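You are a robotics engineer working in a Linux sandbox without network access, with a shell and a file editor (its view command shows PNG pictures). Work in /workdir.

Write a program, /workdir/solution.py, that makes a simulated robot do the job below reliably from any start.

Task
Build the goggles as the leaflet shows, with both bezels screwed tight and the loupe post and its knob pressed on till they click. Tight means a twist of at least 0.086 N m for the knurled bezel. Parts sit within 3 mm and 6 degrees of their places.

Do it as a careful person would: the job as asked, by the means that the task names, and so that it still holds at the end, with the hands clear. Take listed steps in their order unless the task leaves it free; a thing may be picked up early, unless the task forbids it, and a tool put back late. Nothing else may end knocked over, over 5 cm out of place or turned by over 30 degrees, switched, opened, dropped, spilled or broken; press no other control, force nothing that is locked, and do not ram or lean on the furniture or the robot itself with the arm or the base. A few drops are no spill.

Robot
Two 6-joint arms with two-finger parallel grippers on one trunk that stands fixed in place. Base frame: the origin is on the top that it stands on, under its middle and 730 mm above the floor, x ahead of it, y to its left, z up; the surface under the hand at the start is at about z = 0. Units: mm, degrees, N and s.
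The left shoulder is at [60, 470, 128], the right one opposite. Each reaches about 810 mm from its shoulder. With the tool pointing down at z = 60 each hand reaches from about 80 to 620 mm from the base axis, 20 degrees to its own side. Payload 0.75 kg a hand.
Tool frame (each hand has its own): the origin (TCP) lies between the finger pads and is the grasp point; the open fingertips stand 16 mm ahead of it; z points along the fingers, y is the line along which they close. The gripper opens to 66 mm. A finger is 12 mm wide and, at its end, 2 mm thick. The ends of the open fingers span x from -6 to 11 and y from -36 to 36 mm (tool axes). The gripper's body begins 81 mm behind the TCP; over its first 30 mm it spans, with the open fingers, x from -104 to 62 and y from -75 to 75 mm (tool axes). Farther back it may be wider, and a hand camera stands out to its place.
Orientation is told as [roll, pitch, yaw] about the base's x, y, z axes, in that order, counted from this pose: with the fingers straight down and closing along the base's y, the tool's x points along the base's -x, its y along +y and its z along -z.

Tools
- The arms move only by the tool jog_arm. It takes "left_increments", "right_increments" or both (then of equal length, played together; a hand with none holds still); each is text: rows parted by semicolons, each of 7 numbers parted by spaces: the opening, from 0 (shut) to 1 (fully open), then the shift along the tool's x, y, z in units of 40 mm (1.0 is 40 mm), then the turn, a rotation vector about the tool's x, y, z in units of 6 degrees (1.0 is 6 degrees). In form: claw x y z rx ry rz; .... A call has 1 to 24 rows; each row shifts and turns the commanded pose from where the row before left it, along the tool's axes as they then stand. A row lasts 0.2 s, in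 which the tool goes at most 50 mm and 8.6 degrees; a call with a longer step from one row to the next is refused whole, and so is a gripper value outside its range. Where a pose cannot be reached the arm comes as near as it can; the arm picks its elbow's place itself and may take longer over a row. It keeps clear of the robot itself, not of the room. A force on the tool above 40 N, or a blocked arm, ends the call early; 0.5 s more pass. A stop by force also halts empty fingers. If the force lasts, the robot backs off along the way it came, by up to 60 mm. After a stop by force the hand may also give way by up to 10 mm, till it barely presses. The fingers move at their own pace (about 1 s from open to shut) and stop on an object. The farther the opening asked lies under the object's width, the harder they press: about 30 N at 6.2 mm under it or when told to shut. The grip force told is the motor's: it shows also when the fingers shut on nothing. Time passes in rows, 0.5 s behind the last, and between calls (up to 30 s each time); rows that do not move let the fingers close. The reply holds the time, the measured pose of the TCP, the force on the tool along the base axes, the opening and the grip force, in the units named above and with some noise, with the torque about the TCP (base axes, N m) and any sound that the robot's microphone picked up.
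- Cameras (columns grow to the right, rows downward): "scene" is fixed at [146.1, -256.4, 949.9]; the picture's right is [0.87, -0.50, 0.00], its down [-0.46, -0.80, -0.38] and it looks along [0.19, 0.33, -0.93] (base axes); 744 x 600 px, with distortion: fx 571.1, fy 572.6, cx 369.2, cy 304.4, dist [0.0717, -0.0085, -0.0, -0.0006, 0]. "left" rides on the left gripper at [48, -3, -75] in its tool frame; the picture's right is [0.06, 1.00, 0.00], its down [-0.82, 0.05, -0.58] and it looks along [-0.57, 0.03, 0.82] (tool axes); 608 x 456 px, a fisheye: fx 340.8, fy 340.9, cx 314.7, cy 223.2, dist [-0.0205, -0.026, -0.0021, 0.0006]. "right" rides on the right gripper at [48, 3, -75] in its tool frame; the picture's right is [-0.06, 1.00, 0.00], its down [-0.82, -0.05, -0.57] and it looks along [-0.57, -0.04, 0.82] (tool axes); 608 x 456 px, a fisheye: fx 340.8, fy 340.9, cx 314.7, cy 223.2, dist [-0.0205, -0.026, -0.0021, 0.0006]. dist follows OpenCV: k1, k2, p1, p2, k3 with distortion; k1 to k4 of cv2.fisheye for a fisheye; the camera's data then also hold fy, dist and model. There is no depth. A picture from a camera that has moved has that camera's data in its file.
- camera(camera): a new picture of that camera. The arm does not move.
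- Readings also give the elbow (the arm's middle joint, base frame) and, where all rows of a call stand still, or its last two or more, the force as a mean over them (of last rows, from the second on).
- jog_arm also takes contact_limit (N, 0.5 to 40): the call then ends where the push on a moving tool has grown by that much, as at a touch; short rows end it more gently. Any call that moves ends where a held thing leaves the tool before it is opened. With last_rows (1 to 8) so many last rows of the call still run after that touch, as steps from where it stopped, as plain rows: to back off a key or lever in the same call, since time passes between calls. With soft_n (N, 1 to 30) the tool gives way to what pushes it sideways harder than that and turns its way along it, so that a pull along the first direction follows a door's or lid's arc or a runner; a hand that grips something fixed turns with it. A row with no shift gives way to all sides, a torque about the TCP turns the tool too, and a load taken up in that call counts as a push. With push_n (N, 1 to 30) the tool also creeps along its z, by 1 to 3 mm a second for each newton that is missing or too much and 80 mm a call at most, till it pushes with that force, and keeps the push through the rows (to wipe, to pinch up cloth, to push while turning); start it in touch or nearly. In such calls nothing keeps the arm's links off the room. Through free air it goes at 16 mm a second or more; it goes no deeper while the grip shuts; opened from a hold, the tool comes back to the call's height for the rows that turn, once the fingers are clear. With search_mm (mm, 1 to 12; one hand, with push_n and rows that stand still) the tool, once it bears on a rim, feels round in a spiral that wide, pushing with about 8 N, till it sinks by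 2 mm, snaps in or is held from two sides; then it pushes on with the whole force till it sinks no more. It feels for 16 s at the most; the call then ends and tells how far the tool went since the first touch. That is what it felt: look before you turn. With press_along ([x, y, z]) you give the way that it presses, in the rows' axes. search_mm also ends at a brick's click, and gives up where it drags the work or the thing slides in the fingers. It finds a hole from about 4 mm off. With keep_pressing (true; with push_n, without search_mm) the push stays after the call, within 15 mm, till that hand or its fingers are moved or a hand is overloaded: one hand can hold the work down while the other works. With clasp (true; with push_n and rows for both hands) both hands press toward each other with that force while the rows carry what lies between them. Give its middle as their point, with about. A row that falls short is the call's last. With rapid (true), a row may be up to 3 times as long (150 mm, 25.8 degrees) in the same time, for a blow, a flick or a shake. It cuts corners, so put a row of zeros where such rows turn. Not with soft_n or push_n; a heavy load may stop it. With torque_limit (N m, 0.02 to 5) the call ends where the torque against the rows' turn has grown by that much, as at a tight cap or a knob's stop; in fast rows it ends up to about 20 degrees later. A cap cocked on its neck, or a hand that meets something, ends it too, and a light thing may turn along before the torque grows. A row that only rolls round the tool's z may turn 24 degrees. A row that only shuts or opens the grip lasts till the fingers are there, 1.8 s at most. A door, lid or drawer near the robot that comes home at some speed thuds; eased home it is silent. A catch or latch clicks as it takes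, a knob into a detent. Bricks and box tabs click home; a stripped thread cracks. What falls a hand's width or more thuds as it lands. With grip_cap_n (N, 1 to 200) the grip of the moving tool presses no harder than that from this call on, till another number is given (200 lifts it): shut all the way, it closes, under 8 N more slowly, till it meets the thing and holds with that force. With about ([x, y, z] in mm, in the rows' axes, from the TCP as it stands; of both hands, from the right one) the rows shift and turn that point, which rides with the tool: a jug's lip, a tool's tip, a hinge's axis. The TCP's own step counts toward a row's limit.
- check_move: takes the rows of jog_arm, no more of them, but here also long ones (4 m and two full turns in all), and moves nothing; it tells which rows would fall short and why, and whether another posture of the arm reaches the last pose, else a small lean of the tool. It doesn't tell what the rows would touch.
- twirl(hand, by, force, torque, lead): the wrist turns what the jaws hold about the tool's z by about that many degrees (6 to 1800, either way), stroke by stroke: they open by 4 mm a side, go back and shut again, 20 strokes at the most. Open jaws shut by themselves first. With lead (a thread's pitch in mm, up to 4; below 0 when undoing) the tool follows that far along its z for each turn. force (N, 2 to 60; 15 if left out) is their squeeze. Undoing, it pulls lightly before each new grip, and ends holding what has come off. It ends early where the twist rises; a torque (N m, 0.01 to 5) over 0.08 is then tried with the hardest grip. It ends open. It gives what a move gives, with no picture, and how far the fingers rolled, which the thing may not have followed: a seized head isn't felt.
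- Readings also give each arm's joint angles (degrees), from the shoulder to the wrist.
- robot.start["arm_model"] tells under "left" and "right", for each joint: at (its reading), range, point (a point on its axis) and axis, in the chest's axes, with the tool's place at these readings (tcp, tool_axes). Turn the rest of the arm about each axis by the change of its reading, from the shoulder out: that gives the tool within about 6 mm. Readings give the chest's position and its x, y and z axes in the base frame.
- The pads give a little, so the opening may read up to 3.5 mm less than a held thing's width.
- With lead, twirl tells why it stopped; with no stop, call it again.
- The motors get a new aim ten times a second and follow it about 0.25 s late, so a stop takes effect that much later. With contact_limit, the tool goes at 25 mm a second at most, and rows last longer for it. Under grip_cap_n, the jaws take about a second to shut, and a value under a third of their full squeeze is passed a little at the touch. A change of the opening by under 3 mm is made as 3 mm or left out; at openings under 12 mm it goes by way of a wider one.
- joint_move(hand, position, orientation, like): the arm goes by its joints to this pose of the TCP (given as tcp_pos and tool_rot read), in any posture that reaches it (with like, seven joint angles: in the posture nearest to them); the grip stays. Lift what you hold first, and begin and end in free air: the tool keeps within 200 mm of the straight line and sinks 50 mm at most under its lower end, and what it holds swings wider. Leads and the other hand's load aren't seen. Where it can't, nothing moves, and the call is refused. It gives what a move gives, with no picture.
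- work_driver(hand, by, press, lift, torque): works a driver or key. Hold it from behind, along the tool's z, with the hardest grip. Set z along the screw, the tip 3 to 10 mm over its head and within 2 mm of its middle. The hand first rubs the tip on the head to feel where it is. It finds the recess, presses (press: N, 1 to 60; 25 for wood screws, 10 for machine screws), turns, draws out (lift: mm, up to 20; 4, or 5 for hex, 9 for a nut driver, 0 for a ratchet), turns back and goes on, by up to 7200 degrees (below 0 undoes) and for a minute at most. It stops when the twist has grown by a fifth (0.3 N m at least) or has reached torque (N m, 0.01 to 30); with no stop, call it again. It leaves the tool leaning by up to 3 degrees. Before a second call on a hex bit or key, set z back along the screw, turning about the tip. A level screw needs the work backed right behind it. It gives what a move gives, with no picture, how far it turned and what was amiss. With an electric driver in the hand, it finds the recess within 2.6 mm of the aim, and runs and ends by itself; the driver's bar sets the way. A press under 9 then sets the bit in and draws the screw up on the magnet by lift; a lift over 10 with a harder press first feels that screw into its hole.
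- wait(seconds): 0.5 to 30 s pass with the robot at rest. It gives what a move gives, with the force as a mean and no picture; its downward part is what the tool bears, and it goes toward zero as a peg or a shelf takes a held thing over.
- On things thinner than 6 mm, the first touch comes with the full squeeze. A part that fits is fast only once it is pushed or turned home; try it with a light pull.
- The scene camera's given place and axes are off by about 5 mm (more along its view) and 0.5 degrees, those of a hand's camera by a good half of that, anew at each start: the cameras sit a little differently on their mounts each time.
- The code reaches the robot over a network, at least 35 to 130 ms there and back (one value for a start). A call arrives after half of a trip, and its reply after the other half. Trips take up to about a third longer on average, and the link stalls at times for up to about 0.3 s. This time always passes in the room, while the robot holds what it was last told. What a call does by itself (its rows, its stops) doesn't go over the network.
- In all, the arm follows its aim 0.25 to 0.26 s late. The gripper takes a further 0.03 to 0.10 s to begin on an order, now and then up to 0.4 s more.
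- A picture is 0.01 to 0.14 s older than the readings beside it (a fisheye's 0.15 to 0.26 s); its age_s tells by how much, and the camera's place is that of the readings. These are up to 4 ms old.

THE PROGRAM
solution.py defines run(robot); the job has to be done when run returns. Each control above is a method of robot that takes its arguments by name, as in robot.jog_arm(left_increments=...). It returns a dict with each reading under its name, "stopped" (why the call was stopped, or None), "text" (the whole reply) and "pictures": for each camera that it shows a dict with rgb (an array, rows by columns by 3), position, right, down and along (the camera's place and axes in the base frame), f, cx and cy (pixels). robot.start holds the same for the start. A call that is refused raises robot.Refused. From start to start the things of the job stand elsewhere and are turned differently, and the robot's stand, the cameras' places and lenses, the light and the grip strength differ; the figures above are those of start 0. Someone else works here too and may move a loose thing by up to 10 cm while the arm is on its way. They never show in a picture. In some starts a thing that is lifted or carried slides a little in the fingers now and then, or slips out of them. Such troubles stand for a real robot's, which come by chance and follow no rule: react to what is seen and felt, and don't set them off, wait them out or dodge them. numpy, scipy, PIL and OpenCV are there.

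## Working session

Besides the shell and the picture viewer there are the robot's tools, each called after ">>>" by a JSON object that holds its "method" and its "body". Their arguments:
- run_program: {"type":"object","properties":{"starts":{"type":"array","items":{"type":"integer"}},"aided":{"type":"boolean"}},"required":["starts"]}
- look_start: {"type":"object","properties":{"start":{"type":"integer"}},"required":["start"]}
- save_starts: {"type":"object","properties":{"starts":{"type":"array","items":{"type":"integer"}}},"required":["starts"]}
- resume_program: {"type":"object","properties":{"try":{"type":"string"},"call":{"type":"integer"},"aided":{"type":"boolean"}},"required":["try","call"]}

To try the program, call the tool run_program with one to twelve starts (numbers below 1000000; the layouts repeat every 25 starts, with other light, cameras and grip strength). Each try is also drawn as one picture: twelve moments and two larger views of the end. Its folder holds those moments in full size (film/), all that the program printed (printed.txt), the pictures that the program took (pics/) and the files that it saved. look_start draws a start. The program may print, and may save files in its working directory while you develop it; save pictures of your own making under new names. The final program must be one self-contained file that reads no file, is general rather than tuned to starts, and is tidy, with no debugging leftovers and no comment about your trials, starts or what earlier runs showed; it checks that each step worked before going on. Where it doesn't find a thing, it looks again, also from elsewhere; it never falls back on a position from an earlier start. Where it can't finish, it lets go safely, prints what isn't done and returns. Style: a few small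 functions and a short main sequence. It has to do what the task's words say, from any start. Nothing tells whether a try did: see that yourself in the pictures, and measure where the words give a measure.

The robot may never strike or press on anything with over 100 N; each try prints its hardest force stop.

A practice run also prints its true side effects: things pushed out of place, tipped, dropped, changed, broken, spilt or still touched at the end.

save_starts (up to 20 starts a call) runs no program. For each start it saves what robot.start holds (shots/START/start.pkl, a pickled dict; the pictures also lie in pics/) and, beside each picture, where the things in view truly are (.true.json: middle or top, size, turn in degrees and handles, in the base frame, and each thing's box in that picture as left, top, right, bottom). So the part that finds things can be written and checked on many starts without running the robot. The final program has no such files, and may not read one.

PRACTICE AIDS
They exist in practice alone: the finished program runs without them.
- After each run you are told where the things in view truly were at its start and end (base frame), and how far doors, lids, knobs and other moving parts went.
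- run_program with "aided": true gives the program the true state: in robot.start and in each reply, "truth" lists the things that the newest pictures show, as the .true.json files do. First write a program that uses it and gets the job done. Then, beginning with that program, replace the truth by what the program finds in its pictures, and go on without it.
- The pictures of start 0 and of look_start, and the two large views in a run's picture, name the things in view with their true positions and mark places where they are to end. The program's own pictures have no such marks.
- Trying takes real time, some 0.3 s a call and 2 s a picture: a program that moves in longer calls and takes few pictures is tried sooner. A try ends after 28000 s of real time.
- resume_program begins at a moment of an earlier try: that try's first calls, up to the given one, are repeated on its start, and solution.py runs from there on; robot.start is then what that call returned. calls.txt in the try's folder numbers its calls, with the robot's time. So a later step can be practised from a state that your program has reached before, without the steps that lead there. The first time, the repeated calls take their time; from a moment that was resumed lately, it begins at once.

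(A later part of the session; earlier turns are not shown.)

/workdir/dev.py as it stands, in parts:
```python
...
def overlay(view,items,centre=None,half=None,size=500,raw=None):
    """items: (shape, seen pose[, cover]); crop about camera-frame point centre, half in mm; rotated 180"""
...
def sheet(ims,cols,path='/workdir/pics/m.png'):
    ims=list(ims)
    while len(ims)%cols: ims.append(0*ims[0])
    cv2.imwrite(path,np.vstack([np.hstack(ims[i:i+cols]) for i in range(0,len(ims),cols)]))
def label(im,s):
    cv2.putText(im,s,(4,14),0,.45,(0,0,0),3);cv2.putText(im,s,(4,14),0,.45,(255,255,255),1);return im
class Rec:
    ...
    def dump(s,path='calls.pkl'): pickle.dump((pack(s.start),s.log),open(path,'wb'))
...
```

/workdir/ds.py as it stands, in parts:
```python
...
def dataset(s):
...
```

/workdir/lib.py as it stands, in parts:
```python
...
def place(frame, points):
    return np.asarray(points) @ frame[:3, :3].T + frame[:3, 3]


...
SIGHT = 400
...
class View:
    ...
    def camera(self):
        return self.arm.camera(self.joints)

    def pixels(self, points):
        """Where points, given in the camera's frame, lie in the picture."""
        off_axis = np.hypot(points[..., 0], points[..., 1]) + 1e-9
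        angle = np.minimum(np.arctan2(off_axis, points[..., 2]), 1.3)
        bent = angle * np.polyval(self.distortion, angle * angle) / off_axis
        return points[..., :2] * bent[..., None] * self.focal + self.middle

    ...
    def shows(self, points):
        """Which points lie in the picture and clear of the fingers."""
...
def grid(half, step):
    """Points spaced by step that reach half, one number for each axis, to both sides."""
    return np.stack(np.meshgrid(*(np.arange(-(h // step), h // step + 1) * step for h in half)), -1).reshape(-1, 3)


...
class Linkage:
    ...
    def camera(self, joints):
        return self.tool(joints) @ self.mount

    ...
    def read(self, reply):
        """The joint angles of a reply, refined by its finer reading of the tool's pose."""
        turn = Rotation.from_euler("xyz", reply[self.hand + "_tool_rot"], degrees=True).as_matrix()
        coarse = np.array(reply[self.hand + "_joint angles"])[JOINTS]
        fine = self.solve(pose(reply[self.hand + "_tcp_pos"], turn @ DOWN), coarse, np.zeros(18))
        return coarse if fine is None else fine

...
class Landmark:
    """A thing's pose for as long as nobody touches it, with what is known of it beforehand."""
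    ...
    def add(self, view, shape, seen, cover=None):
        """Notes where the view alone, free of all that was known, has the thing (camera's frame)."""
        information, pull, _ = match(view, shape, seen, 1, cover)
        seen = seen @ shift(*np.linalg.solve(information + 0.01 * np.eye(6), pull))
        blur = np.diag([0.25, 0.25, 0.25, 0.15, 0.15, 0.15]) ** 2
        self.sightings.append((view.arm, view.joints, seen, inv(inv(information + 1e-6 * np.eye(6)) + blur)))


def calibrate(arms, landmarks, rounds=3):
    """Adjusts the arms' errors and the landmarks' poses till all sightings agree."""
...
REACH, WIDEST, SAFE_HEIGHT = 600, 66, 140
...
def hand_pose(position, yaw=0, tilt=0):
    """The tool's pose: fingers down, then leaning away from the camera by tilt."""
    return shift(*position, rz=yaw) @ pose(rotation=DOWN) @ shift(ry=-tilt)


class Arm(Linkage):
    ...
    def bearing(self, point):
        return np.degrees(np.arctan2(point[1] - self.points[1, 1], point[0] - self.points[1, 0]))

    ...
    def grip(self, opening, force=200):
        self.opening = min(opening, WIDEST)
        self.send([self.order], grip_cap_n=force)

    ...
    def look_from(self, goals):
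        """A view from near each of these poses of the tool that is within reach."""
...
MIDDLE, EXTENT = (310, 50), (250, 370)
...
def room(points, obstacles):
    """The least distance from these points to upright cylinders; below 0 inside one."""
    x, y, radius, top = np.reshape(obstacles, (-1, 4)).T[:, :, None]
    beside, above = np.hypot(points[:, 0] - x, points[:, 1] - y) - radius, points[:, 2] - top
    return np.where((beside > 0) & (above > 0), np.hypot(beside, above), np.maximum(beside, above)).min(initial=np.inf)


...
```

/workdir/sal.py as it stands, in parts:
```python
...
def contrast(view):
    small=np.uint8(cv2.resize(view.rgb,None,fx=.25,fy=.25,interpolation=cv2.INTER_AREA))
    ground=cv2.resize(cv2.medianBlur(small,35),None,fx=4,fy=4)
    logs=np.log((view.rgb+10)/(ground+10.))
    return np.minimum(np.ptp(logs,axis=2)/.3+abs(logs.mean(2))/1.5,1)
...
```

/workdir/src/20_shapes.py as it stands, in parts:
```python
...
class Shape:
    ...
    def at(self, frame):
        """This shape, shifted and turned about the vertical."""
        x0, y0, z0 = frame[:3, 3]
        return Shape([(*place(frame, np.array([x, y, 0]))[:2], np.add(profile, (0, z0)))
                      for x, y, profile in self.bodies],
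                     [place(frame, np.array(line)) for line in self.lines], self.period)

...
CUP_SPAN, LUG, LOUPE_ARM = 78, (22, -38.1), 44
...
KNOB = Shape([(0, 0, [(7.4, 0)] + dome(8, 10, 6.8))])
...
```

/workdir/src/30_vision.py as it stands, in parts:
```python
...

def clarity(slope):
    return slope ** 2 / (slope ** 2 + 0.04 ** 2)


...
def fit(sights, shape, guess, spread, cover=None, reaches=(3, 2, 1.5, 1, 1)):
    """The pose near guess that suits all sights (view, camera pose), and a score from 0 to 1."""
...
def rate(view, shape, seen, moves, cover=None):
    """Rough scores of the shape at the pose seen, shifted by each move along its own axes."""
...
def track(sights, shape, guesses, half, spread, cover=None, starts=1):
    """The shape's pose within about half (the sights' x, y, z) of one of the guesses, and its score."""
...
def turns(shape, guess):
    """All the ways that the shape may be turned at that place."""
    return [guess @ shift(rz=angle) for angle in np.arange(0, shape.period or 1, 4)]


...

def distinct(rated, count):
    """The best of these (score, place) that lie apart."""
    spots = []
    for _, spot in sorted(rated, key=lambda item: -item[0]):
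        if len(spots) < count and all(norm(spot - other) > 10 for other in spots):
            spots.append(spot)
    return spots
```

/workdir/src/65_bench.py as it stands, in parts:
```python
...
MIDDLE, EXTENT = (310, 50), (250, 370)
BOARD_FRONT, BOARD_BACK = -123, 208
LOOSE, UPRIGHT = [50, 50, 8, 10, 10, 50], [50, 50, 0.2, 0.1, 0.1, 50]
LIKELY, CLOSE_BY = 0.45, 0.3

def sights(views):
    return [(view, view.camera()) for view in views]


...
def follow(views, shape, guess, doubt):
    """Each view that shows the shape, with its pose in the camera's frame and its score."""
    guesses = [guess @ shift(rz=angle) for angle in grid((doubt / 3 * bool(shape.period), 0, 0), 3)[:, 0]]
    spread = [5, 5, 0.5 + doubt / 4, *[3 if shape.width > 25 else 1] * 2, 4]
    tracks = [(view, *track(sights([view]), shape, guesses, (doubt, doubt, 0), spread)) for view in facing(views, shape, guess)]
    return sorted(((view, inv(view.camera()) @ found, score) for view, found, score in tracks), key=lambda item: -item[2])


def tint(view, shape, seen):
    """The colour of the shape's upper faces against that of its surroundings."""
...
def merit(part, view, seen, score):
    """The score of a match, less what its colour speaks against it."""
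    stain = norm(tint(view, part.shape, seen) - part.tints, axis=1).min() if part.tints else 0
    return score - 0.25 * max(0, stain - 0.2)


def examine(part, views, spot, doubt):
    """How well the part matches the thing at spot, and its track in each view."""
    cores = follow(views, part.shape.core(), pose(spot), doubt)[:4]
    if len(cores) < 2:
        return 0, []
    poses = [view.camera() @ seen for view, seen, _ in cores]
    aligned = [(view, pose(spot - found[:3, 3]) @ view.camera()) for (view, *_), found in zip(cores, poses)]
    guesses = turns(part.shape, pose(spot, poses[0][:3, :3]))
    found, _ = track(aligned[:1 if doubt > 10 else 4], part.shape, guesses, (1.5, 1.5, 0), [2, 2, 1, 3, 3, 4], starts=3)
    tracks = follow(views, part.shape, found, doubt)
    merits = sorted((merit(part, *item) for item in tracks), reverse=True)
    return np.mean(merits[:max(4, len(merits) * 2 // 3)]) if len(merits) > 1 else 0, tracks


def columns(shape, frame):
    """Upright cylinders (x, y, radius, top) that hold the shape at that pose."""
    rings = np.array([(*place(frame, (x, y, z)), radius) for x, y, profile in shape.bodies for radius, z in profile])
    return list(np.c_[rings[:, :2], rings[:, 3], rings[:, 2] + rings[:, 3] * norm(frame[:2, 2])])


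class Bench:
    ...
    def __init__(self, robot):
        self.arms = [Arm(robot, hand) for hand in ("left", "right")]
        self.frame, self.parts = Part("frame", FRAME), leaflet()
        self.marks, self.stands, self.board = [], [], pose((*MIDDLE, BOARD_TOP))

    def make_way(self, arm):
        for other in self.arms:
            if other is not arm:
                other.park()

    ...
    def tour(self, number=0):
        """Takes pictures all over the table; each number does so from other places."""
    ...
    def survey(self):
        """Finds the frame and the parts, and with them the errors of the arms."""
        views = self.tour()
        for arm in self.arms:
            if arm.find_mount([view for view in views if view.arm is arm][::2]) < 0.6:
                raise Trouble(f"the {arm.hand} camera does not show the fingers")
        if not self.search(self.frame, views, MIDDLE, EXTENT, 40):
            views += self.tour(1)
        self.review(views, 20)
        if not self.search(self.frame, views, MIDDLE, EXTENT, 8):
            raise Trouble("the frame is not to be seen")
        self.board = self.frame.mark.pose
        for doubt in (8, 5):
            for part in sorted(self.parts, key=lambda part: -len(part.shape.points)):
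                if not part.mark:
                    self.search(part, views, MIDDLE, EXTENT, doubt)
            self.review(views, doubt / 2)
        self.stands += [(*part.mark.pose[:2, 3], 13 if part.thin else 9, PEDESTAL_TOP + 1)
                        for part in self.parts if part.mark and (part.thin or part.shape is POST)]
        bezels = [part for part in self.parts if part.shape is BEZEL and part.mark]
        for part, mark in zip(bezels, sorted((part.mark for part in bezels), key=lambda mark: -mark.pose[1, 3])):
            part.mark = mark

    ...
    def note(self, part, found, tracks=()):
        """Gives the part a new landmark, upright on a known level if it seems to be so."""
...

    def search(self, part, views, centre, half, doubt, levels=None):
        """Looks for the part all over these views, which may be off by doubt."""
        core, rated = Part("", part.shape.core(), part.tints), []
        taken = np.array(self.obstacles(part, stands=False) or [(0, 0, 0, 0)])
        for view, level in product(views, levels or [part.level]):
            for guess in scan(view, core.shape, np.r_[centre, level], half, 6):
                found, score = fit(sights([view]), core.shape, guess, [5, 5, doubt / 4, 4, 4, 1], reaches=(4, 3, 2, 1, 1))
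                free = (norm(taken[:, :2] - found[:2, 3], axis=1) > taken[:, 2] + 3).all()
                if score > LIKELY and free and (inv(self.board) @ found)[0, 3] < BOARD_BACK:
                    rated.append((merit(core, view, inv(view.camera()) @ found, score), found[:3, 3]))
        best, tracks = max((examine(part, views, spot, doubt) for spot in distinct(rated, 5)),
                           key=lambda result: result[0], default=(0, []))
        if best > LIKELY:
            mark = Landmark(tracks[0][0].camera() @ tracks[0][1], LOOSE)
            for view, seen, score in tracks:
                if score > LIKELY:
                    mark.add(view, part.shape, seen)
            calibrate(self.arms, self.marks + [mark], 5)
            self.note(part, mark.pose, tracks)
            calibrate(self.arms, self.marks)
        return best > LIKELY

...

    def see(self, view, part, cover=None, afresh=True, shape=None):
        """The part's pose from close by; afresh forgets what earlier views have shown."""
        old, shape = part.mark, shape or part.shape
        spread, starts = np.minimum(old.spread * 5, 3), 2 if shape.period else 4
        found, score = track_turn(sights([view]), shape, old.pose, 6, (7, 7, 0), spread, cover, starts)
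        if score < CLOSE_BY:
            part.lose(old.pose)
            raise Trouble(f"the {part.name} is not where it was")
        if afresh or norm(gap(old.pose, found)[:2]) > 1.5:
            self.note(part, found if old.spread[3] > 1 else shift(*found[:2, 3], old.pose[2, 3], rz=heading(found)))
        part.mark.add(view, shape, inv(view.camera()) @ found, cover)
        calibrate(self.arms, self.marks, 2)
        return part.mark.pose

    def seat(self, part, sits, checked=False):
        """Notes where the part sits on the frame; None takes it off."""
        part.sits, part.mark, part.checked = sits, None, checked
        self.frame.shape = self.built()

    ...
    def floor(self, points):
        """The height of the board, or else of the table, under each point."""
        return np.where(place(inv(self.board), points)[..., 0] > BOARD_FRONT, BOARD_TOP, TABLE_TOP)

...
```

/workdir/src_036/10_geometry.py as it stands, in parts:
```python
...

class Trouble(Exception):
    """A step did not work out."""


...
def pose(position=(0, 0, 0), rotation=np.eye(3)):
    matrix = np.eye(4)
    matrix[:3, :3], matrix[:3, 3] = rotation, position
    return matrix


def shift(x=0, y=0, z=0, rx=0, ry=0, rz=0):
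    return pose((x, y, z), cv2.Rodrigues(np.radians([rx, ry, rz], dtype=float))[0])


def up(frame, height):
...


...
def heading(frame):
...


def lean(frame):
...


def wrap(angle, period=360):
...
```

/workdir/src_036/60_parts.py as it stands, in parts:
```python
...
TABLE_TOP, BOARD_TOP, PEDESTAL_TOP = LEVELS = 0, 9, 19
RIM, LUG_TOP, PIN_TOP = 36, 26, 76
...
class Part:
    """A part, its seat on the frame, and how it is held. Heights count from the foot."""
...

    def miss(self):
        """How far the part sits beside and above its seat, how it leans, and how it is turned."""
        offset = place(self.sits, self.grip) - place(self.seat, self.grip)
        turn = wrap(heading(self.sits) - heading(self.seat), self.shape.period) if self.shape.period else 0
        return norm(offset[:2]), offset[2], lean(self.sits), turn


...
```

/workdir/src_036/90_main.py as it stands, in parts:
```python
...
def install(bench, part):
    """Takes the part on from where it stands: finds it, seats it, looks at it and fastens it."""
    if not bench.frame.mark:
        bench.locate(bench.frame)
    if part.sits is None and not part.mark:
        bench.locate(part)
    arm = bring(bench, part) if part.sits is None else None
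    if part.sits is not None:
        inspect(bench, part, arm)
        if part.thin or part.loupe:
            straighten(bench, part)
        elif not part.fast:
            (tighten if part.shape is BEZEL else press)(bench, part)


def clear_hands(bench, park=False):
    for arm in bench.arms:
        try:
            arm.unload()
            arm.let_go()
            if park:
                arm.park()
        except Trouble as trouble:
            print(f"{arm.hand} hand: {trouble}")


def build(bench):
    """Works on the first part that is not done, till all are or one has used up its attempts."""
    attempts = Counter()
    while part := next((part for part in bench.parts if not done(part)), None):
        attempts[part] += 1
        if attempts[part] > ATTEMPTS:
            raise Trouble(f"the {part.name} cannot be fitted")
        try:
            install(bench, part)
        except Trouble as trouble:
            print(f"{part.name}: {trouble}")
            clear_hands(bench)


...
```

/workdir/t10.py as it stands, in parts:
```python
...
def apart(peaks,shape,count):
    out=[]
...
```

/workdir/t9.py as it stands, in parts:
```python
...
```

View /workdir/pics/m.png

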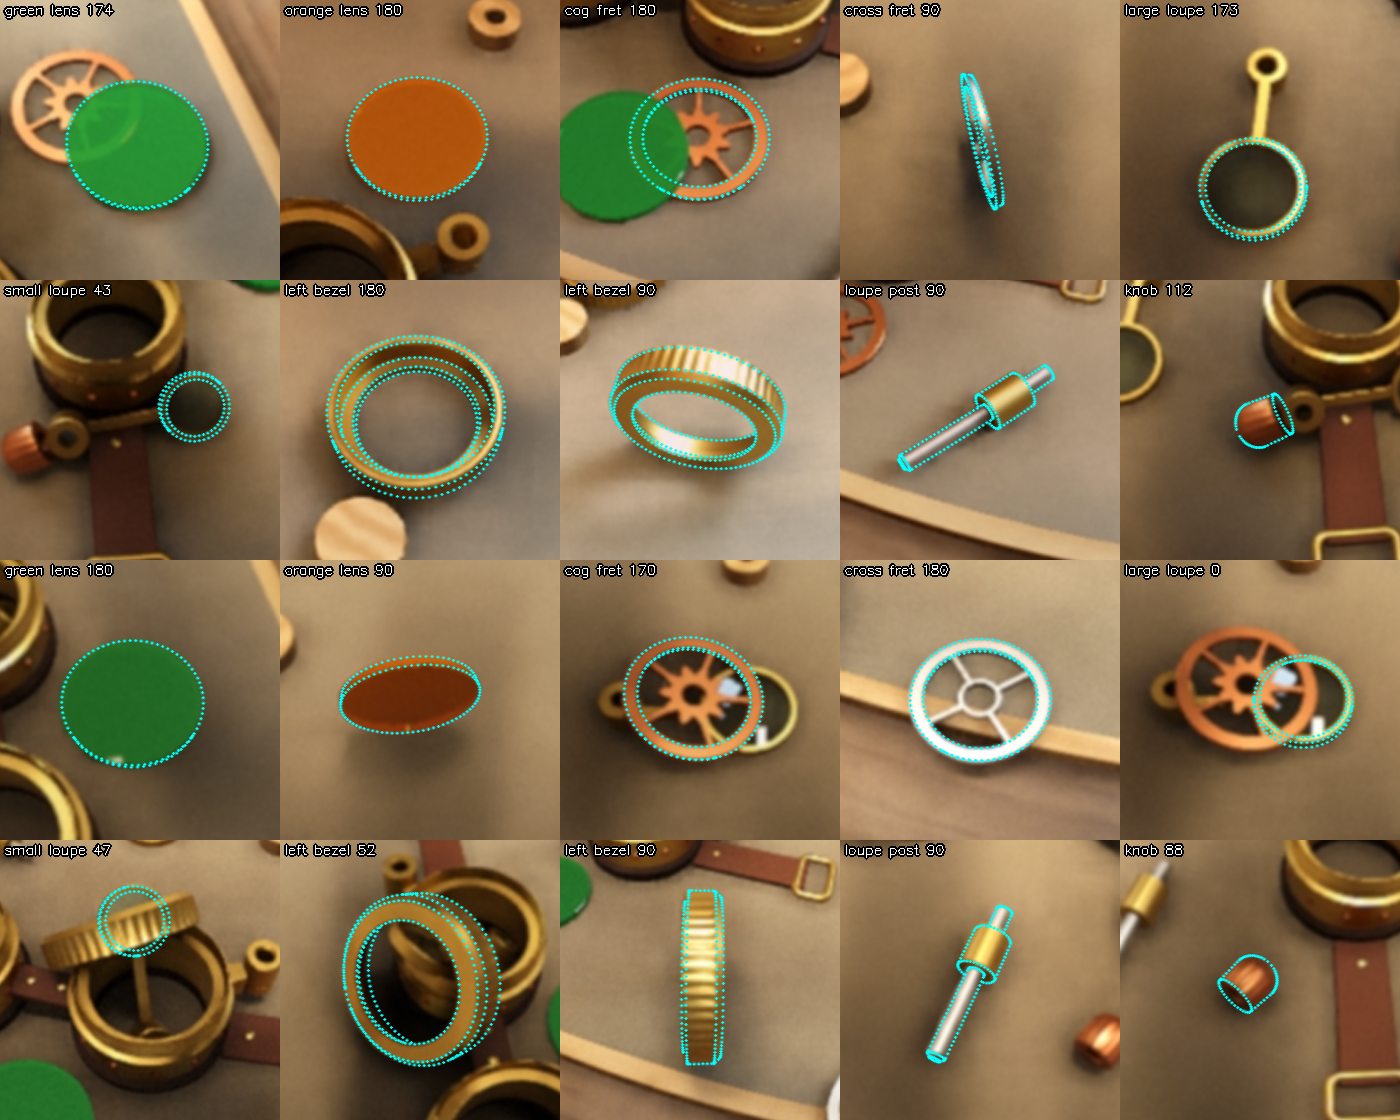

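```bash
cd /workdir; export OMP_NUM_THREADS=1 OPENBLAS_NUM_THREADS=1; cat > t11.py <<'P'
from ds import *
from sal import contrast
def clutter(views):
    spots=grid((*EXTENT,0),4)+(*MIDDLE,15);total,count=np.zeros((2,len(spots)))
    for v in views:
        X=place(inv(v.camera()),spots);ok=v.shows(X)&(norm(X,axis=1)<SIGHT);c,r=np.rint(v.pixels(X[ok])).astype(int).T
        total[ok]+=contrast(v)[r,c];count[ok]+=1
    return spots,np.where(count>1,total/(count+1e-9),np.nan).reshape(2*(EXTENT[1]//4)+1,-1)
ims=[]
for s in map(int,sys.argv[1:]):
    B,views,S,items=dataset(s);sp,a=clutter(views(S['first']));_,b=clutter(views(S['again']))
    d=cv2.GaussianBlur(np.nan_to_num(b-a),(0,0),1.3);pk=(d==cv2.dilate(d,np.ones((11,11))))&(d>.03)
    L=sorted(zip(d[pk],sp[pk.ravel()]),key=lambda x:-x[0]);C=np.array([t['centre'] for _,t,_ in items])+(5,0,0)
    print(s,'true',[(p.name[:7],t['tilt'],round(float(max([v for v,x in L if abs(x-c)[:2].max()<30],default=0)),2)) for (p,t,_),c in zip(items,C)])
    print('   false',[(round(float(v),2),x[:2].astype(int).tolist()) for v,x in L if abs(C-x)[:,:2].max(1).min()>42][:5])
    ims+=[cv2.resize(np.uint8(255*np.clip(np.nan_to_num(m,nan=.2),0,1)).T[::-1,::-1],None,fx=2,fy=2) for m in (b,2*d)]
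sheet(ims,4)
P
python t11.py 1001 1002 1003 1004 1005 1006 1007
```

```text
1001 true [('green l', 174, 0.7), ('orange ', 180, 0.76), ('cog fre', 180, 0.0), ('cross f', 90, 0.54), ('large l', 173, 0.7), ('small l', 43, 0.45), ('left be', 180, 0.77), ('left be', 90, 0.6), ('loupe p', 90, 0.62), ('knob', 112, 0.65)]
   false [(0.3, [354, 266]), (0.28, [502, -114]), (0.2, [538, -218]), (0.18, [546, 338]), (0.18, [402, -74])]
1002 true [('green l', 180, 0.8), ('orange ', 90, 0.74), ('cog fre', 170, 0.76), ('cross f', 180, 0.43), ('large l', 0, 0.76), ('small l', 47, 0.29), ('left be', 52, 0.6), ('left be', 90, 0.63), ('loupe p', 90, 0.74), ('knob', 88, 0.73)]
   false [(0.34, [146, 382]), (0.26, [362, 266]), (0.19, [542, -214]), (0.16, [98, 318]), (0.16, [434, -258])]
1003 true [('green l', 90, 0.79), ('orange ', 180, 0.73), ('cog fre', 66, 0.66), ('cross f', 180, 0.5), ('large l', 90, 0.67), ('small l', 90, 0.64), ('left be', 0, 0.77), ('left be', 180, 0.69), ('loupe p', 90, 0.66), ('knob', 126, 0.66)]
   false [(0.26, [502, -118]), (0.25, [118, 314]), (0.16, [506, 94]), (0.15, [330, -150]), (0.15, [506, 6])]
1004 true [('green l', 90, 0.76), ('orange ', 180, 0.84), ('cog fre', 180, 0.48), ('cross f', 90, 0.33), ('large l', 173, 0.61), ('small l', 172, 0.78), ('left be', 90, 0.76), ('left be', 18, 0.0), ('loupe p', 90, 0.4), ('knob', 0, 0.0)]
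   false [(0.27, [354, 262]), (0.13, [114, 330]), (0.11, [62, -14]), (0.1, [206, 310]), (0.09, [558, 362])]
1005 true [('green l', 180, 0.87), ('orange ', 180, 0.68), ('cog fre', 180, 0.45), ('cross f', 63, 0.0), ('large l', 168, 0.54), ('small l', 172, 0.78), ('left be', 0, 0.54), ('left be', 90, 0.77), ('loupe p', 90, 0.63), ('knob', 89, 0.48)]
   false [(0.22, [546, 274]), (0.16, [506, 370]), (0.15, [558, -170]), (0.15, [366, -278]), (0.15, [114, 390])]
1006 true [('green l', 180, 0.92), ('orange ', 90, 0.22), ('cog fre', 0, 0.0), ('cross f', 90, 0.64), ('large l', 0, 0.73), ('small l', 172, 0.72), ('left be', 0, 0.44), ('left be', 180, 0.73), ('loupe p', 90, 0.65), ('knob', 0, 0.0)]
   false [(0.5, [542, -222]), (0.31, [354, 266]), (0.26, [230, -106]), (0.25, [198, 274]), (0.23, [122, 318])]
1007 true [('green l', 90, 0.7), ('orange ', 180, 0.66), ('cog fre', 180, 0.79), ('cross f', 180, 0.42), ('large l', 17, 0.64), ('small l', 177, 0.61), ('left be', 180, 0.77), ('left be', 0, 0.5), ('loupe p', 90, 0.56), ('knob', 0, 0.09)]
   false [(0.29, [114, 318]), (0.28, [106, 374]), (0.26, [546, 270]), (0.22, [242, 298]), (0.2, [338, -290])]
```

View /workdir/pics/m.png

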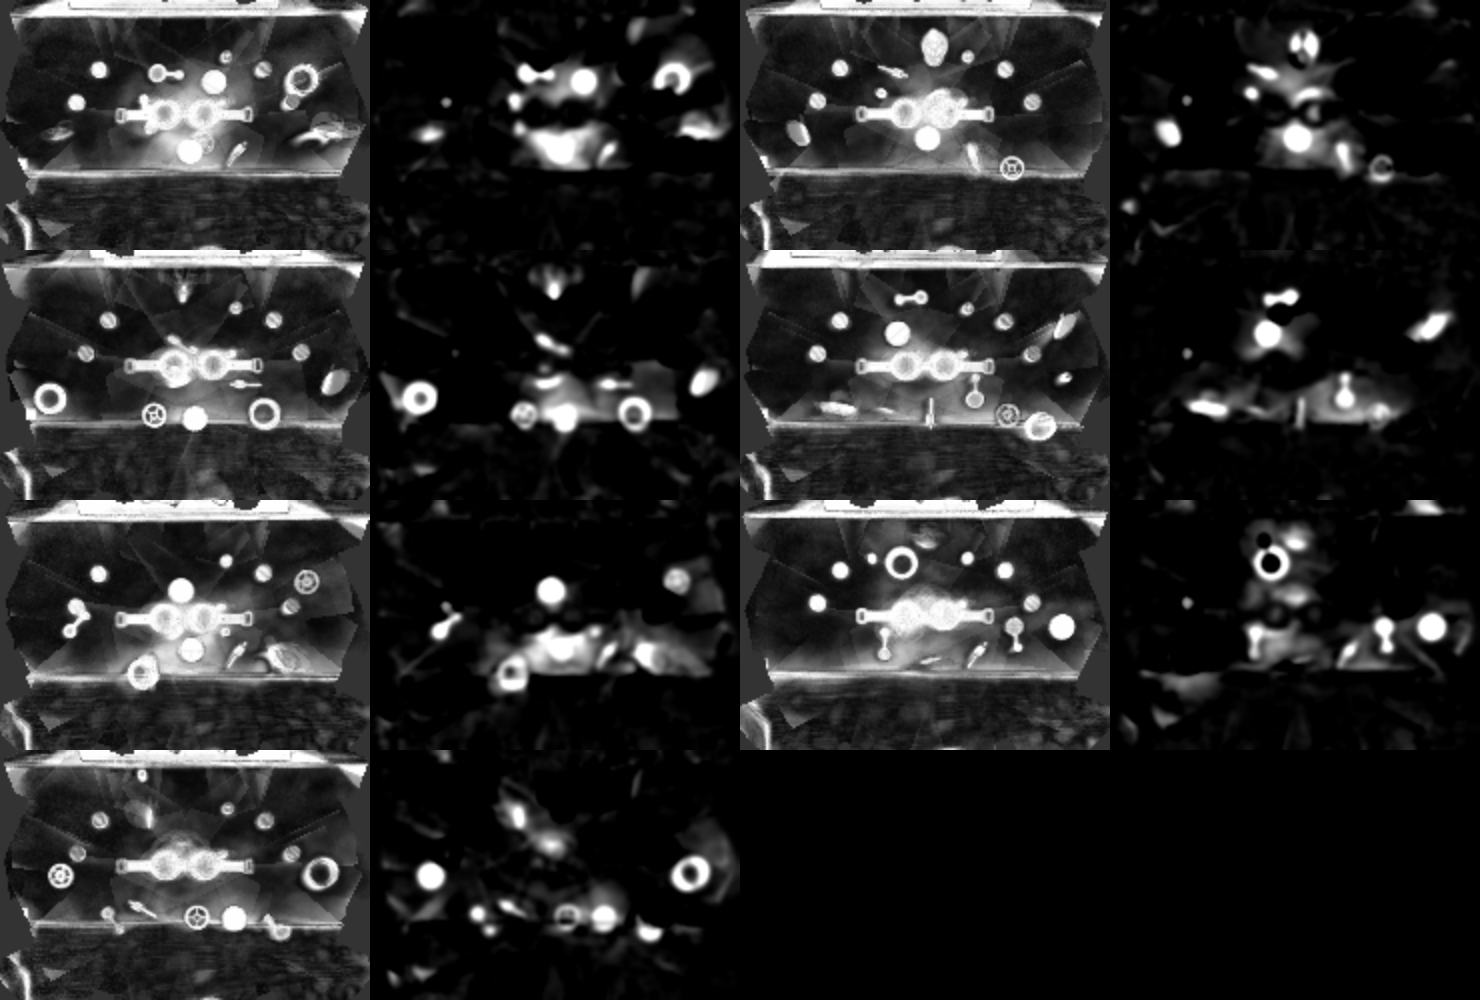

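```bash
cd /workdir; export OMP_NUM_THREADS=1 OPENBLAS_NUM_THREADS=1; rm src/35_tumbled.py; python - <<'P'
def sub(f,a,b):
    s=open('src/'+f).read(); assert s.count(a)==1,(f,a,s.count(a)); open('src/'+f,'w').write(s.replace(a,b))
sub('65_bench.py','''    tracks = follow(views, part.shape, found, doubt)
    merits = sorted(''','''    return judge(part, views, found, doubt)


def judge(part, views, found, doubt):
    """How well the part matches at about that pose, and its track in each view."""
    tracks = follow(views, part.shape, found, doubt)
    merits = sorted(''')
sub('65_bench.py','''        """Looks for the part all over these views, which may be off by doubt."""''','''        """The upright part's best match all over these views, which may be off by doubt: merit and tracks."""''')
s=open('src/65_bench.py').read()
a=s.index('        best, tracks = max((examine');b=s.index('    def see(')
s=s[:a]+'''        return best_of(examine(part, views, spot, doubt) for spot in distinct(rated, 5))

    def adopt(self, part, worth, tracks):
        """Notes the part where these tracks have it, if they are likely enough."""
        if worth > LIKELY:
            mark = Landmark(tracks[0][0].camera() @ tracks[0][1], LOOSE)
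            for view, seen, score in tracks:
                if score > LIKELY:
                    mark.add(view, part.shape, seen)
            calibrate(self.arms, self.marks + [mark], 5)
            self.note(part, mark.pose, tracks)
            calibrate(self.arms, self.marks)
        return worth > LIKELY

'''+s[b:]
s=s.replace('def search(self, part, views, centre, half, doubt, levels=None):','def search(self, part, views, doubt, levels=None):').replace('np.r_[centre, level], half, 6)','np.r_[MIDDLE, level], EXTENT, 6)')
s=s.replace('self.search(self.frame, views, MIDDLE, EXTENT, 40)','self.adopt(self.frame, *self.search(self.frame, views, 40))').replace('self.search(self.frame, views, MIDDLE, EXTENT, 8)','self.adopt(self.frame, *self.search(self.frame, views, 8))').replace('self.search(part, views, MIDDLE, EXTENT, doubt)','self.adopt(part, *self.search(part, views, doubt))')
s=s.replace('''def columns(shape''','''def best_of(results):
    return max(results, key=lambda result: result[0], default=(0, []))


def clutter(views):
    """For each of the SPOTS on the table, how much it stands out from its surroundings."""
    total, count = np.zeros((2, len(SPOTS)))
    for view in views:
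        points = place(inv(view.camera()), SPOTS)
        shown = view.shows(points) & (norm(points, axis=1) < SIGHT)
        column, row = np.rint(view.pixels(points[shown])).astype(int).T
        total[shown] += view.contrast()[row, column]
        count += shown
    return np.where(count > 1, total / np.maximum(count, 1), np.nan)


def columns(shape''')
s=s.replace('''BOARD_FRONT, BOARD_BACK =''','''SPOTS = grid((*EXTENT, 0), 4) + (*MIDDLE, 15)
BOARD_FRONT, BOARD_BACK =''')
s=s.replace('''pose((*MIDDLE, BOARD_TOP))
''','''pose((*MIDDLE, BOARD_TOP))
        self.first_clutter = None
''')
s=s.replace('''        self.stands += [''','''        self.first_clutter = clutter(views)
        self.stands += [''')
s=s.replace('LIKELY, CLOSE_BY = 0.45, 0.3','SURE, LIKELY, CLOSE_BY = 0.6, 0.45, 0.3')
open('src/65_bench.py','w').write(s)
sub('30_vision.py','''

def clarity(slope)''','''
    def contrast(self):
        """How much each pixel differs in colour or brightness from its wider surroundings, from 0 to 1."""
        small = np.uint8(cv2.resize(self.rgb, None, fx=0.25, fy=0.25, interpolation=cv2.INTER_AREA))
        ground = cv2.resize(cv2.medianBlur(small, 35), self.rgb.shape[1::-1])
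        logs = np.log((self.rgb + 10) / (ground + 10.0))
        return np.minimum(np.ptp(logs, axis=2) / 0.3 + abs(logs.mean(2)) / 1.5, 1)


def clarity(slope)''')
sub('30_vision.py','''def distinct(rated, count):
    """The best of these (score, place) that lie apart."""
    spots = []
    for _, spot in sorted(rated, key=lambda item: -item[0]):
        if len(spots) < count and all(norm(spot - other) > 10 for other in spots):
''','''def distinct(rated, count, apart=10, points=np.asarray):
    """The best of these (score, place) whose points lie apart."""
    spots = []
    for _, spot in sorted(rated, key=lambda item: -item[0]):
        if len(spots) < count and all(norm(points(spot) - points(other)) > apart for other in spots):
''')
sub('10_geometry.py','''class Trouble(Exception):
    """A step did not work out."""
''','''class Failure(Exception):
    """The job cannot be finished."""


class Trouble(Failure):
    """A step did not work out, but may be tried again."""
''')
sub('90_main.py','''            raise Trouble(f"the {part.name} cannot be fitted")''','''            raise Failure(f"the {part.name} cannot be fitted")''')
sub('90_main.py','''    except Trouble as trouble:
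        print(trouble)''','''    except Failure as failure:
        print(failure)''')
sub('90_main.py','bench.locate(bench.frame)','locate(bench, bench.frame)')
sub('90_main.py','bench.locate(part)','locate(bench, part)')
sub('60_parts.py','''    def miss(self):
        """How far the part sits beside and above its seat, how it leans, and how it is turned."""
        offset = place(self.sits, self.grip) - place(self.seat, self.grip)
        turn = wrap(heading(self.sits) - heading(self.seat), self.shape.period) if self.shape.period else 0
        return norm(offset[:2]), offset[2], lean(self.sits), turn
''','''    def miss(self, sits=None):
        """How far the part sits beside and above its seat, how it leans, and how it is turned."""
        sits = self.sits if sits is None else sits
        offset = place(sits, self.grip) - place(self.seat, self.grip)
        turn = wrap(heading(sits) - heading(self.seat), self.shape.period) if self.shape.period else 0
        return norm(offset[:2]), offset[2], lean(sits), turn

    def caught(self, sits):
        """Whether that pose on the frame is near enough to the seat to go on from there."""
        beside, height, slant, turn = self.miss(sits)
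        if self.thin:
            return beside < 6 and height < self.depth + 3 and slant < 15
        return beside < 2.5 and height < self.depth + (2 if self.shape is KNOB else -4) and slant < 12 and abs(turn) < 15
''')
open('src/68_lost.py','w').write('''# ---------------------------------------------------------------- finding a part that has been moved or has fallen

def grounded(shape, frame, level):
    """The pose, shifted up or down till the shape rests on that level."""
    return up(frame, level - place(frame, shape.points)[:, 2].min())


def leanings(step, most):
    """Turns that lean an upright axis to all sides, by up to most."""
    return [shift(rz=way) @ shift(ry=slant) for slant in np.linspace(0, most, int(most / step) + 1)
            for way in np.linspace(0, 360, int(1 + 360 / step * np.sin(np.radians(slant))), endpoint=False)]


def tumbled(view, shape, spot, levels):
    """Rated poses near spot of a round shape that lies any way about its origin, on one of these levels."""
    camera, size, peaks = view.camera(), norm(shape.points, axis=1).max(), []
    moves = grid((36, 36, 0), norm(camera[:3, 3] - spot) / 170)
    for turn, level in product(leanings(6 + 130 / size, 90 if shape.top < 3 else 180), levels):
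        guess = grounded(shape, pose(spot) @ turn, level)
        scores = rate(view, shape, inv(camera) @ guess, moves @ guess[:3, :3])
        peaks.append((scores.max(), pose(moves[scores.argmax()]) @ guess))
    return sorted(peaks, key=lambda peak: -peak[0])[:150]


def can_rest(bench, obstacles, shape, found):
    """Whether the shape at that pose is neither in the air nor inside something."""
    points = place(found, shape.points)
    height = (points[:, 2] - bench.floor(points)).min()
    return height > -4 and room(points + (0, 0, 9), obstacles) > -4 and (height < 14 or room(points, obstacles) < 6)


def cores(bench, part, views, spot):
    """The likeliest poses of the part's first body near spot, however it lies."""
    middle, obstacles = part.shape.core().middle, bench.obstacles(part)
    core = Part("", part.shape.core().at(pose(-middle)), part.tints)
    levels = [level for level in (42, 62) if room(np.array([(*spot[:2], level)]), [c for c in obstacles if c[3] > level - 8]) < 45]
    rated = []
    for view in views:
        peaks = [(merit(core, view, inv(view.camera()) @ guess, score), guess)
                 for score, guess in tumbled(view, core.shape, spot, [bench.floor(spot), *levels])
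                 if can_rest(bench, obstacles, core.shape, guess)]
        for guess in distinct(peaks, 8, points=axis_ends):
            found, _ = track(sights(views), core.shape, [guess], (12, 12, 12), [4, 4, 4, 8, 8, 1], starts=2)
            found, score = fit(sights(views), core.shape, found, [3, 3, 3, 8, 8, 1])
            if can_rest(bench, obstacles, core.shape, found):
                rated.append((np.mean([merit(core, view, inv(camera) @ found, score) for view, camera in sights(views)]), found))
    return [found @ pose(-middle) for found in distinct(rated, 4, points=axis_ends)]


def axis_ends(frame):
    return place(frame, [(0, 0, 0), (0, 0, 15)])


def study(bench, part, views, spot):
    """The part's best match near spot in these close views: merit and tracks."""
    flip = pose(part.shape.core().middle) @ shift(rx=180) @ pose(-part.shape.core().middle)
    others = [place(where, other.shape.core().middle) for other in bench.parts if other is not part
              for where in ([other.mark.pose] if other.mark else
                            [bench.frame.mark.pose @ other.sits] if other.sits is not None and other.shape is part.shape else [])]
    results = []
    for core in cores(bench, part, views, spot):
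        if all(norm(place(core, flip[:3, 3] / 2) - other) > 6 for other in others):
            sides = [core, core @ flip] if part.loupe else [core @ flip if part.thin and lean(core) > 90 else core]
            wholes = [track(sights(views), part.shape, turns(part.shape, side), (1.5, 1.5, 1.5), [2, 2, 2, 4, 4, 4], starts=4) for side in sides]
            results.append(judge(part, views, max(wholes, key=lambda whole: whole[1])[0], 2))
    return best_of(results)


def close_views(bench, spot):
    arm = bench.arms[int(spot[1] < MIDDLE[1] - 30)]
    bench.make_way(arm)
    arm.grip(WIDEST)
    return arm.look_from(hand_pose((*spot[:2], SAFE_HEIGHT - 10), arm.bearing(spot) + turn, 10) @ shift(x=30)
                         for turn in (-135, -45, 45, 135))


def changes(bench, views):
    """The places where these views show most that the first tour did not."""
    rows = len(np.unique(SPOTS[:, 1]))
    more = cv2.GaussianBlur(np.nan_to_num(clutter(views) - bench.first_clutter).reshape(rows, -1), (0, 0), 1.3).ravel()
    return distinct(zip(more[more > 0.15], SPOTS[more > 0.15]), 4, 45)


def matches(bench, part, number):
    """The part's best match where it was lost, all over the table, where that has changed, and on the frame."""
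    if part.lost_at is not None and part is not bench.frame:
        yield study(bench, part, close_views(bench, part.lost_at), part.lost_at)
    views = bench.tour(number)
    if part is bench.frame:
        yield bench.search(part, views, 4)
        return
    bench.note(bench.frame, bench.frame.mark.pose, follow(views, bench.frame.shape, bench.frame.mark.pose, 3))
    yield bench.search(part, views, 4, LEVELS)
    for spot in changes(bench, views) + list(place(bench.frame.mark.pose, [(0, 0, RIM), (0, CUP_SPAN, RIM)])):
        yield study(bench, part, close_views(bench, spot), spot)


def locate(bench, part):
    """Looks for a part whose place is not known, from ever other places."""
    for number in range(3):
        results = []
        for result in matches(bench, part, number):
            results.append(result)
            if result[0] > SURE:
                break
        if bench.adopt(part, *best_of(results)):
            sits = inv(bench.frame.mark.pose) @ part.mark.pose
            if part is not bench.frame and part.caught(sits):
                bench.seat(part, sits)
            return
    raise Failure(f"the {part.name} is not to be seen")
''')
P
./build.sh; pkill -f t9.py; cat > t12.py <<'P'
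from ds import *
ims=[];out=[]
for s in map(int,sys.argv[1:]):
    B,views,S,items=dataset(s);rng=np.random.default_rng(s)
    for p,t,ns in items:
        V=views(ns);c=np.array(t['centre'],float)+(5,0,0);t0=time.time()
        w,tr=study(B,p,V,c+np.r_[rng.uniform(-12,12,2),0]);F=tr[0][0].camera()@tr[0][1] if tr else np.eye(4);out.append(F)
        print(s,p.name,t['tilt'],'%.0fs'%(time.time()-t0),'%.2f'%w,np.array([x[2] for x in tr]),np.rint(place(F,p.shape.middle)-c).astype(int).tolist(),int(lean(F)),'tint',np.median([tint(v,p.shape,sn) for v,sn,_ in tr],0),flush=True)
        v=V[1];ims.append(label(overlay(v,[(p.shape,inv(v.camera())@F)],place(inv(v.camera()),c),48,200),'%s %d %.2f'%(p.name,t['tilt'],w)))
    pickle.dump(out,open('state/found%d.pkl'%s,'wb'));out=[]
sheet(ims,10,'/workdir/pics/m%s.png'%sys.argv[1])
P
(python t12.py 1001 1002 1003 1004 > p1.out 2>&1 &  python t12.py 1005 1006 1007 > p2.out 2>&1; wait); cat p1.out p2.out
```

```text
Still running in the background as job /tmp/bash_jobs.1000/95b24f140635 (pid 8668).
```

```bash
cd /workdir; cat p1.out p2.out | sed 's/  */ /g;s/\[ /[/g;s/ \]/]/g' | cut -c4-; python -c "
import cv2,numpy as np
cv2.imwrite('pics/m.png',np.vstack([cv2.imread('pics/m100%d.png'%i) for i in (1,5)]))"
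```

```text
1 green lens 174 13s 0.70 [0.78 0.76 0.74 0.7] [2, 0, -1] 3 tint [-1.32 -0.65]
1 orange lens 180 18s 0.81 [0.85 0.85 0.8 0.75] [2, 1, -1] 0 tint [0.43 -1.1]
1 cog fret 180 16s 0.64 [0.68 0.67 0.65 0.6] [2, 1, -1] 1 tint [0.23 -0.36]
1 cross fret 90 15s 0.54 [0.6 0.53 0.51 0.5] [-1, 1, 2] 89 tint [-0.03 0.09]
1 large loupe 173 15s 0.65 [0.74 0.69 0.6 0.58] [1, 0, -2] 172 tint [0.11 -0.36]
1 small loupe 43 16s 0.58 [0.66 0.61 0.58 0.46] [0, 1, 1] 42 tint [0.2 -0.42]
1 left bezel 180 21s 0.72 [0.74 0.74 0.74 0.73] [3, 1, 0] 179 tint [0.17 -0.58]
1 left bezel 90 23s 0.59 [0.64 0.63 0.58 0.58] [2, 1, 0] 89 tint [0.16 -0.59]
1 loupe post 90 20s 0.52 [0.58 0.55 0.54 0.45] [1, 1, 0] 90 tint [0.07 -0.08]
1 knob 112 10s 0.56 [0.59 0.55 0.55 0.53] [-7, -5, -6] 113 tint [0.4 -0.19]
2 green lens 180 17s 0.79 [0.82 0.81 0.77 0.76] [2, 0, 1] 1 tint [-1.15 -0.59]
2 orange lens 90 12s 0.67 [0.81 0.79 0.67 0.6] [3, -1, 1] 89 tint [0.47 -0.7]
2 cog fret 170 13s 0.77 [0.86 0.8 0.73 0.7] [2, -1, 0] 10 tint [0.3 -0.25]
2 cross fret 180 13s 0.83 [0.84 0.84 0.83 0.83] [1, 0, 0] 0 tint [-0.14 0.2]
2 large loupe 0 14s 0.52 [0.61 0.54 0.49 0.48] [2, -2, 0] 1 tint [0.15 -0.32]
2 small loupe 47 18s 0.34 [0.47 0.45 0.29 0.23] [33, 3, -6] 89 tint [0.04 -0.06]
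2 left bezel 52 42s 0.60 [0.71 0.69 0.53 0.51] [2, 0, 0] 51 tint [0.11 -0.38]
2 left bezel 90 25s 0.53 [0.6 0.55 0.53 0.43] [1, -1, 0] 89 tint [0.08 -0.38]
2 loupe post 90 20s 0.43 [0.48 0.47 0.41 0.36] [3, 0, 0] 90 tint [-0.03 0.08]
2 knob 88 10s 0.67 [0.7 0.69 0.68 0.6] [11, 7, -3] 94 tint [0.28 -0.12]
3 green lens 90 12s 0.74 [0.81 0.76 0.71 0.7] [-1, -1, 1] 90 tint [-0.76 -0.37]
3 orange lens 180 11s 0.79 [0.83 0.8 0.79 0.74] [-1, -2, 1] 0 tint [0.37 -1.07]
3 cog fret 66 19s 0.60 [0.61 0.61 0.61 0.57] [-1, -2, 2] 65 tint [0.43 -0.26]
3 cross fret 180 11s 0.82 [0.84 0.84 0.82 0.8] [-1, -2, 0] 0 tint [-0.17 0.23]
3 large loupe 90 15s 0.57 [0.63 0.58 0.55 0.55] [-1, -2, -2] 89 tint [0.08 -0.38]
3 small loupe 90 14s 0.53 [0.55 0.53 0.52 0.52] [0, -1, -1] 88 tint [0.11 -0.37]
3 left bezel 0 20s 0.75 [0.77 0.76 0.75 0.75] [-1, -1, 1] 0 tint [0.02 -0.4]
3 left bezel 180 20s 0.71 [0.73 0.73 0.7 0.69] [1, -1, 0] 179 tint [0.09 -0.5]
3 loupe post 90 19s 0.47 [0.6 0.45 0.43 0.41] [0, -1, 0] 90 tint [-0.04 0.07]
3 knob 126 10s 0.33 [0.42 0.39 0.35 0.22] [-24, 14, 6] 82 tint [0.42 -0.26]
4 green lens 90 12s 0.72 [0.81 0.76 0.7 0.67] [-2, -2, 1] 90 tint [-0.87 -0.55]
4 orange lens 180 16s 0.80 [0.82 0.8 0.79 0.78] [-2, -1, 0] 0 tint [0.41 -1.11]
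4 cog fret 180 13s 0.78 [0.83 0.79 0.78 0.77] [-2, -1, 0] 0 tint [0.18 -0.22]
4 cross fret 90 14s 0.56 [0.73 0.51 0.49 0.49] [-1, -1, 1] 89 tint [-0.02 0.07]
4 large loupe 173 15s 0.67 [0.69 0.67 0.67 0.64] [-3, -2, -1] 171 tint [0.15 -0.43]
4 small loupe 172 13s 0.64 [0.73 0.69 0.58 0.58] [-2, 1, -2] 171 tint [0.12 -0.43]
4 left bezel 90 25s 0.55 [0.58 0.57 0.56 0.51] [-2, 0, 2] 89 tint [0.2 -0.49]
4 left bezel 18 22s 0.77 [0.84 0.79 0.76 0.7] [-3, -1, 0] 19 tint [0.05 -0.47]
4 loupe post 90 18s 0.40 [0.49 0.41 0.38 0.34] [-3, -1, 2] 91 tint [-0.13 0.14]
4 knob 0 6s 0.77 [0.78 0.77 0.77 0.75] [-3, -1, -8] 1 tint [0.28 -0.28]
5 green lens 180 16s 0.81 [0.84 0.82 0.8 0.79] [-8, 2, 0] 2 tint [-1.14 -0.52]
5 orange lens 180 16s 0.80 [0.82 0.81 0.8 0.76] [-8, 1, 0] 1 tint [0.42 -1.09]
5 cog fret 180 11s 0.81 [0.82 0.82 0.82 0.78] [-6, 1, 0] 0 tint [0.25 -0.25]
5 cross fret 63 22s 0.64 [0.77 0.66 0.58 0.54] [-7, 4, 5] 63 tint [-0.06 0.15]
5 large loupe 168 14s 0.59 [0.69 0.58 0.57 0.53] [-9, 2, -1] 168 tint [0.07 -0.42]
5 small loupe 172 12s 0.60 [0.64 0.6 0.59 0.58] [-9, 3, 0] 171 tint [0.12 -0.41]
5 left bezel 0 22s 0.62 [0.65 0.64 0.63 0.56] [-9, 1, 0] 0 tint [0.04 -0.46]
5 left bezel 90 23s 0.57 [0.63 0.59 0.58 0.49] [-7, 1, 0] 90 tint [0.15 -0.51]
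5 loupe post 90 18s 0.39 [0.41 0.4 0.39 0.34] [-7, 2, -1] 89 tint [0.01 -0.01]
5 knob 89 10s 0.62 [0.67 0.64 0.62 0.56] [-17, -2, -3] 94 tint [0.35 -0.18]
6 green lens 180 10s 0.80 [0.84 0.8 0.77 0.77] [-1, -1, 0] 2 tint [-1.04 -0.57]
6 orange lens 90 12s 0.72 [0.79 0.76 0.76 0.7] [-2, 0, 0] 90 tint [0.22 -0.34]
6 cog fret 0 21s 0.72 [0.76 0.73 0.73 0.67] [-2, -1, 0] 1 tint [0.36 -0.26]
6 cross fret 90 15s 0.47 [0.48 0.48 0.47 0.45] [-3, -1, 2] 88 tint [-0.08 0.17]
6 large loupe 0 13s 0.84 [0.85 0.85 0.82 0.82] [-1, -1, 0] 0 tint [0.07 -0.44]
6 small loupe 172 14s 0.61 [0.68 0.6 0.59 0.58] [0, -1, -1] 172 tint [0.04 -0.36]
6 left bezel 0 43s 0.71 [0.73 0.73 0.72 0.67] [-1, 0, 0] 0 tint [0.06 -0.41]
6 left bezel 180 21s 0.67 [0.68 0.68 0.66 0.64] [-3, -1, -2] 178 tint [0.14 -0.51]
6 loupe post 90 19s 0.41 [0.46 0.44 0.4 0.35] [-2, -1, -2] 89 tint [-0.01 0.03]
6 knob 0 7s 0.54 [0.59 0.55 0.55 0.45] [-1, -1, -9] 0 tint [0.4 -0.27]
7 green lens 90 13s 0.72 [0.78 0.78 0.7 0.65] [-2, -1, 0] 89 tint [-0.98 -0.5]
7 orange lens 180 11s 0.76 [0.81 0.79 0.79 0.75] [-2, -2, 0] 3 tint [0.3 -1.12]
7 cog fret 180 12s 0.76 [0.84 0.82 0.76 0.72] [-1, -1, 0] 0 tint [0.16 -0.17]
7 cross fret 180 13s 0.79 [0.8 0.8 0.79 0.77] [-2, 0, 0] 0 tint [-0.12 0.19]
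7 large loupe 17 13s 0.73 [0.77 0.76 0.73 0.73] [-2, -1, -1] 17 tint [-0.01 -0.39]
7 small loupe 177 12s 0.63 [0.65 0.63 0.63 0.61] [-1, 0, 0] 177 tint [0.03 -0.36]
7 left bezel 180 21s 0.71 [0.74 0.72 0.71 0.7] [-2, -1, 1] 178 tint [0.11 -0.5]
7 left bezel 0 41s 0.69 [0.69 0.69 0.68 0.68] [-2, 0, 0] 0 tint [0.07 -0.44]
7 loupe post 90 19s 0.38 [0.43 0.4 0.38 0.33] [-1, -1, 0] 89 tint [-0.05 0.12]
7 knob 0 8s 0.63 [0.69 0.68 0.66 0.51] [-2, 0, -8] 0 tint [0.36 -0.3]
```

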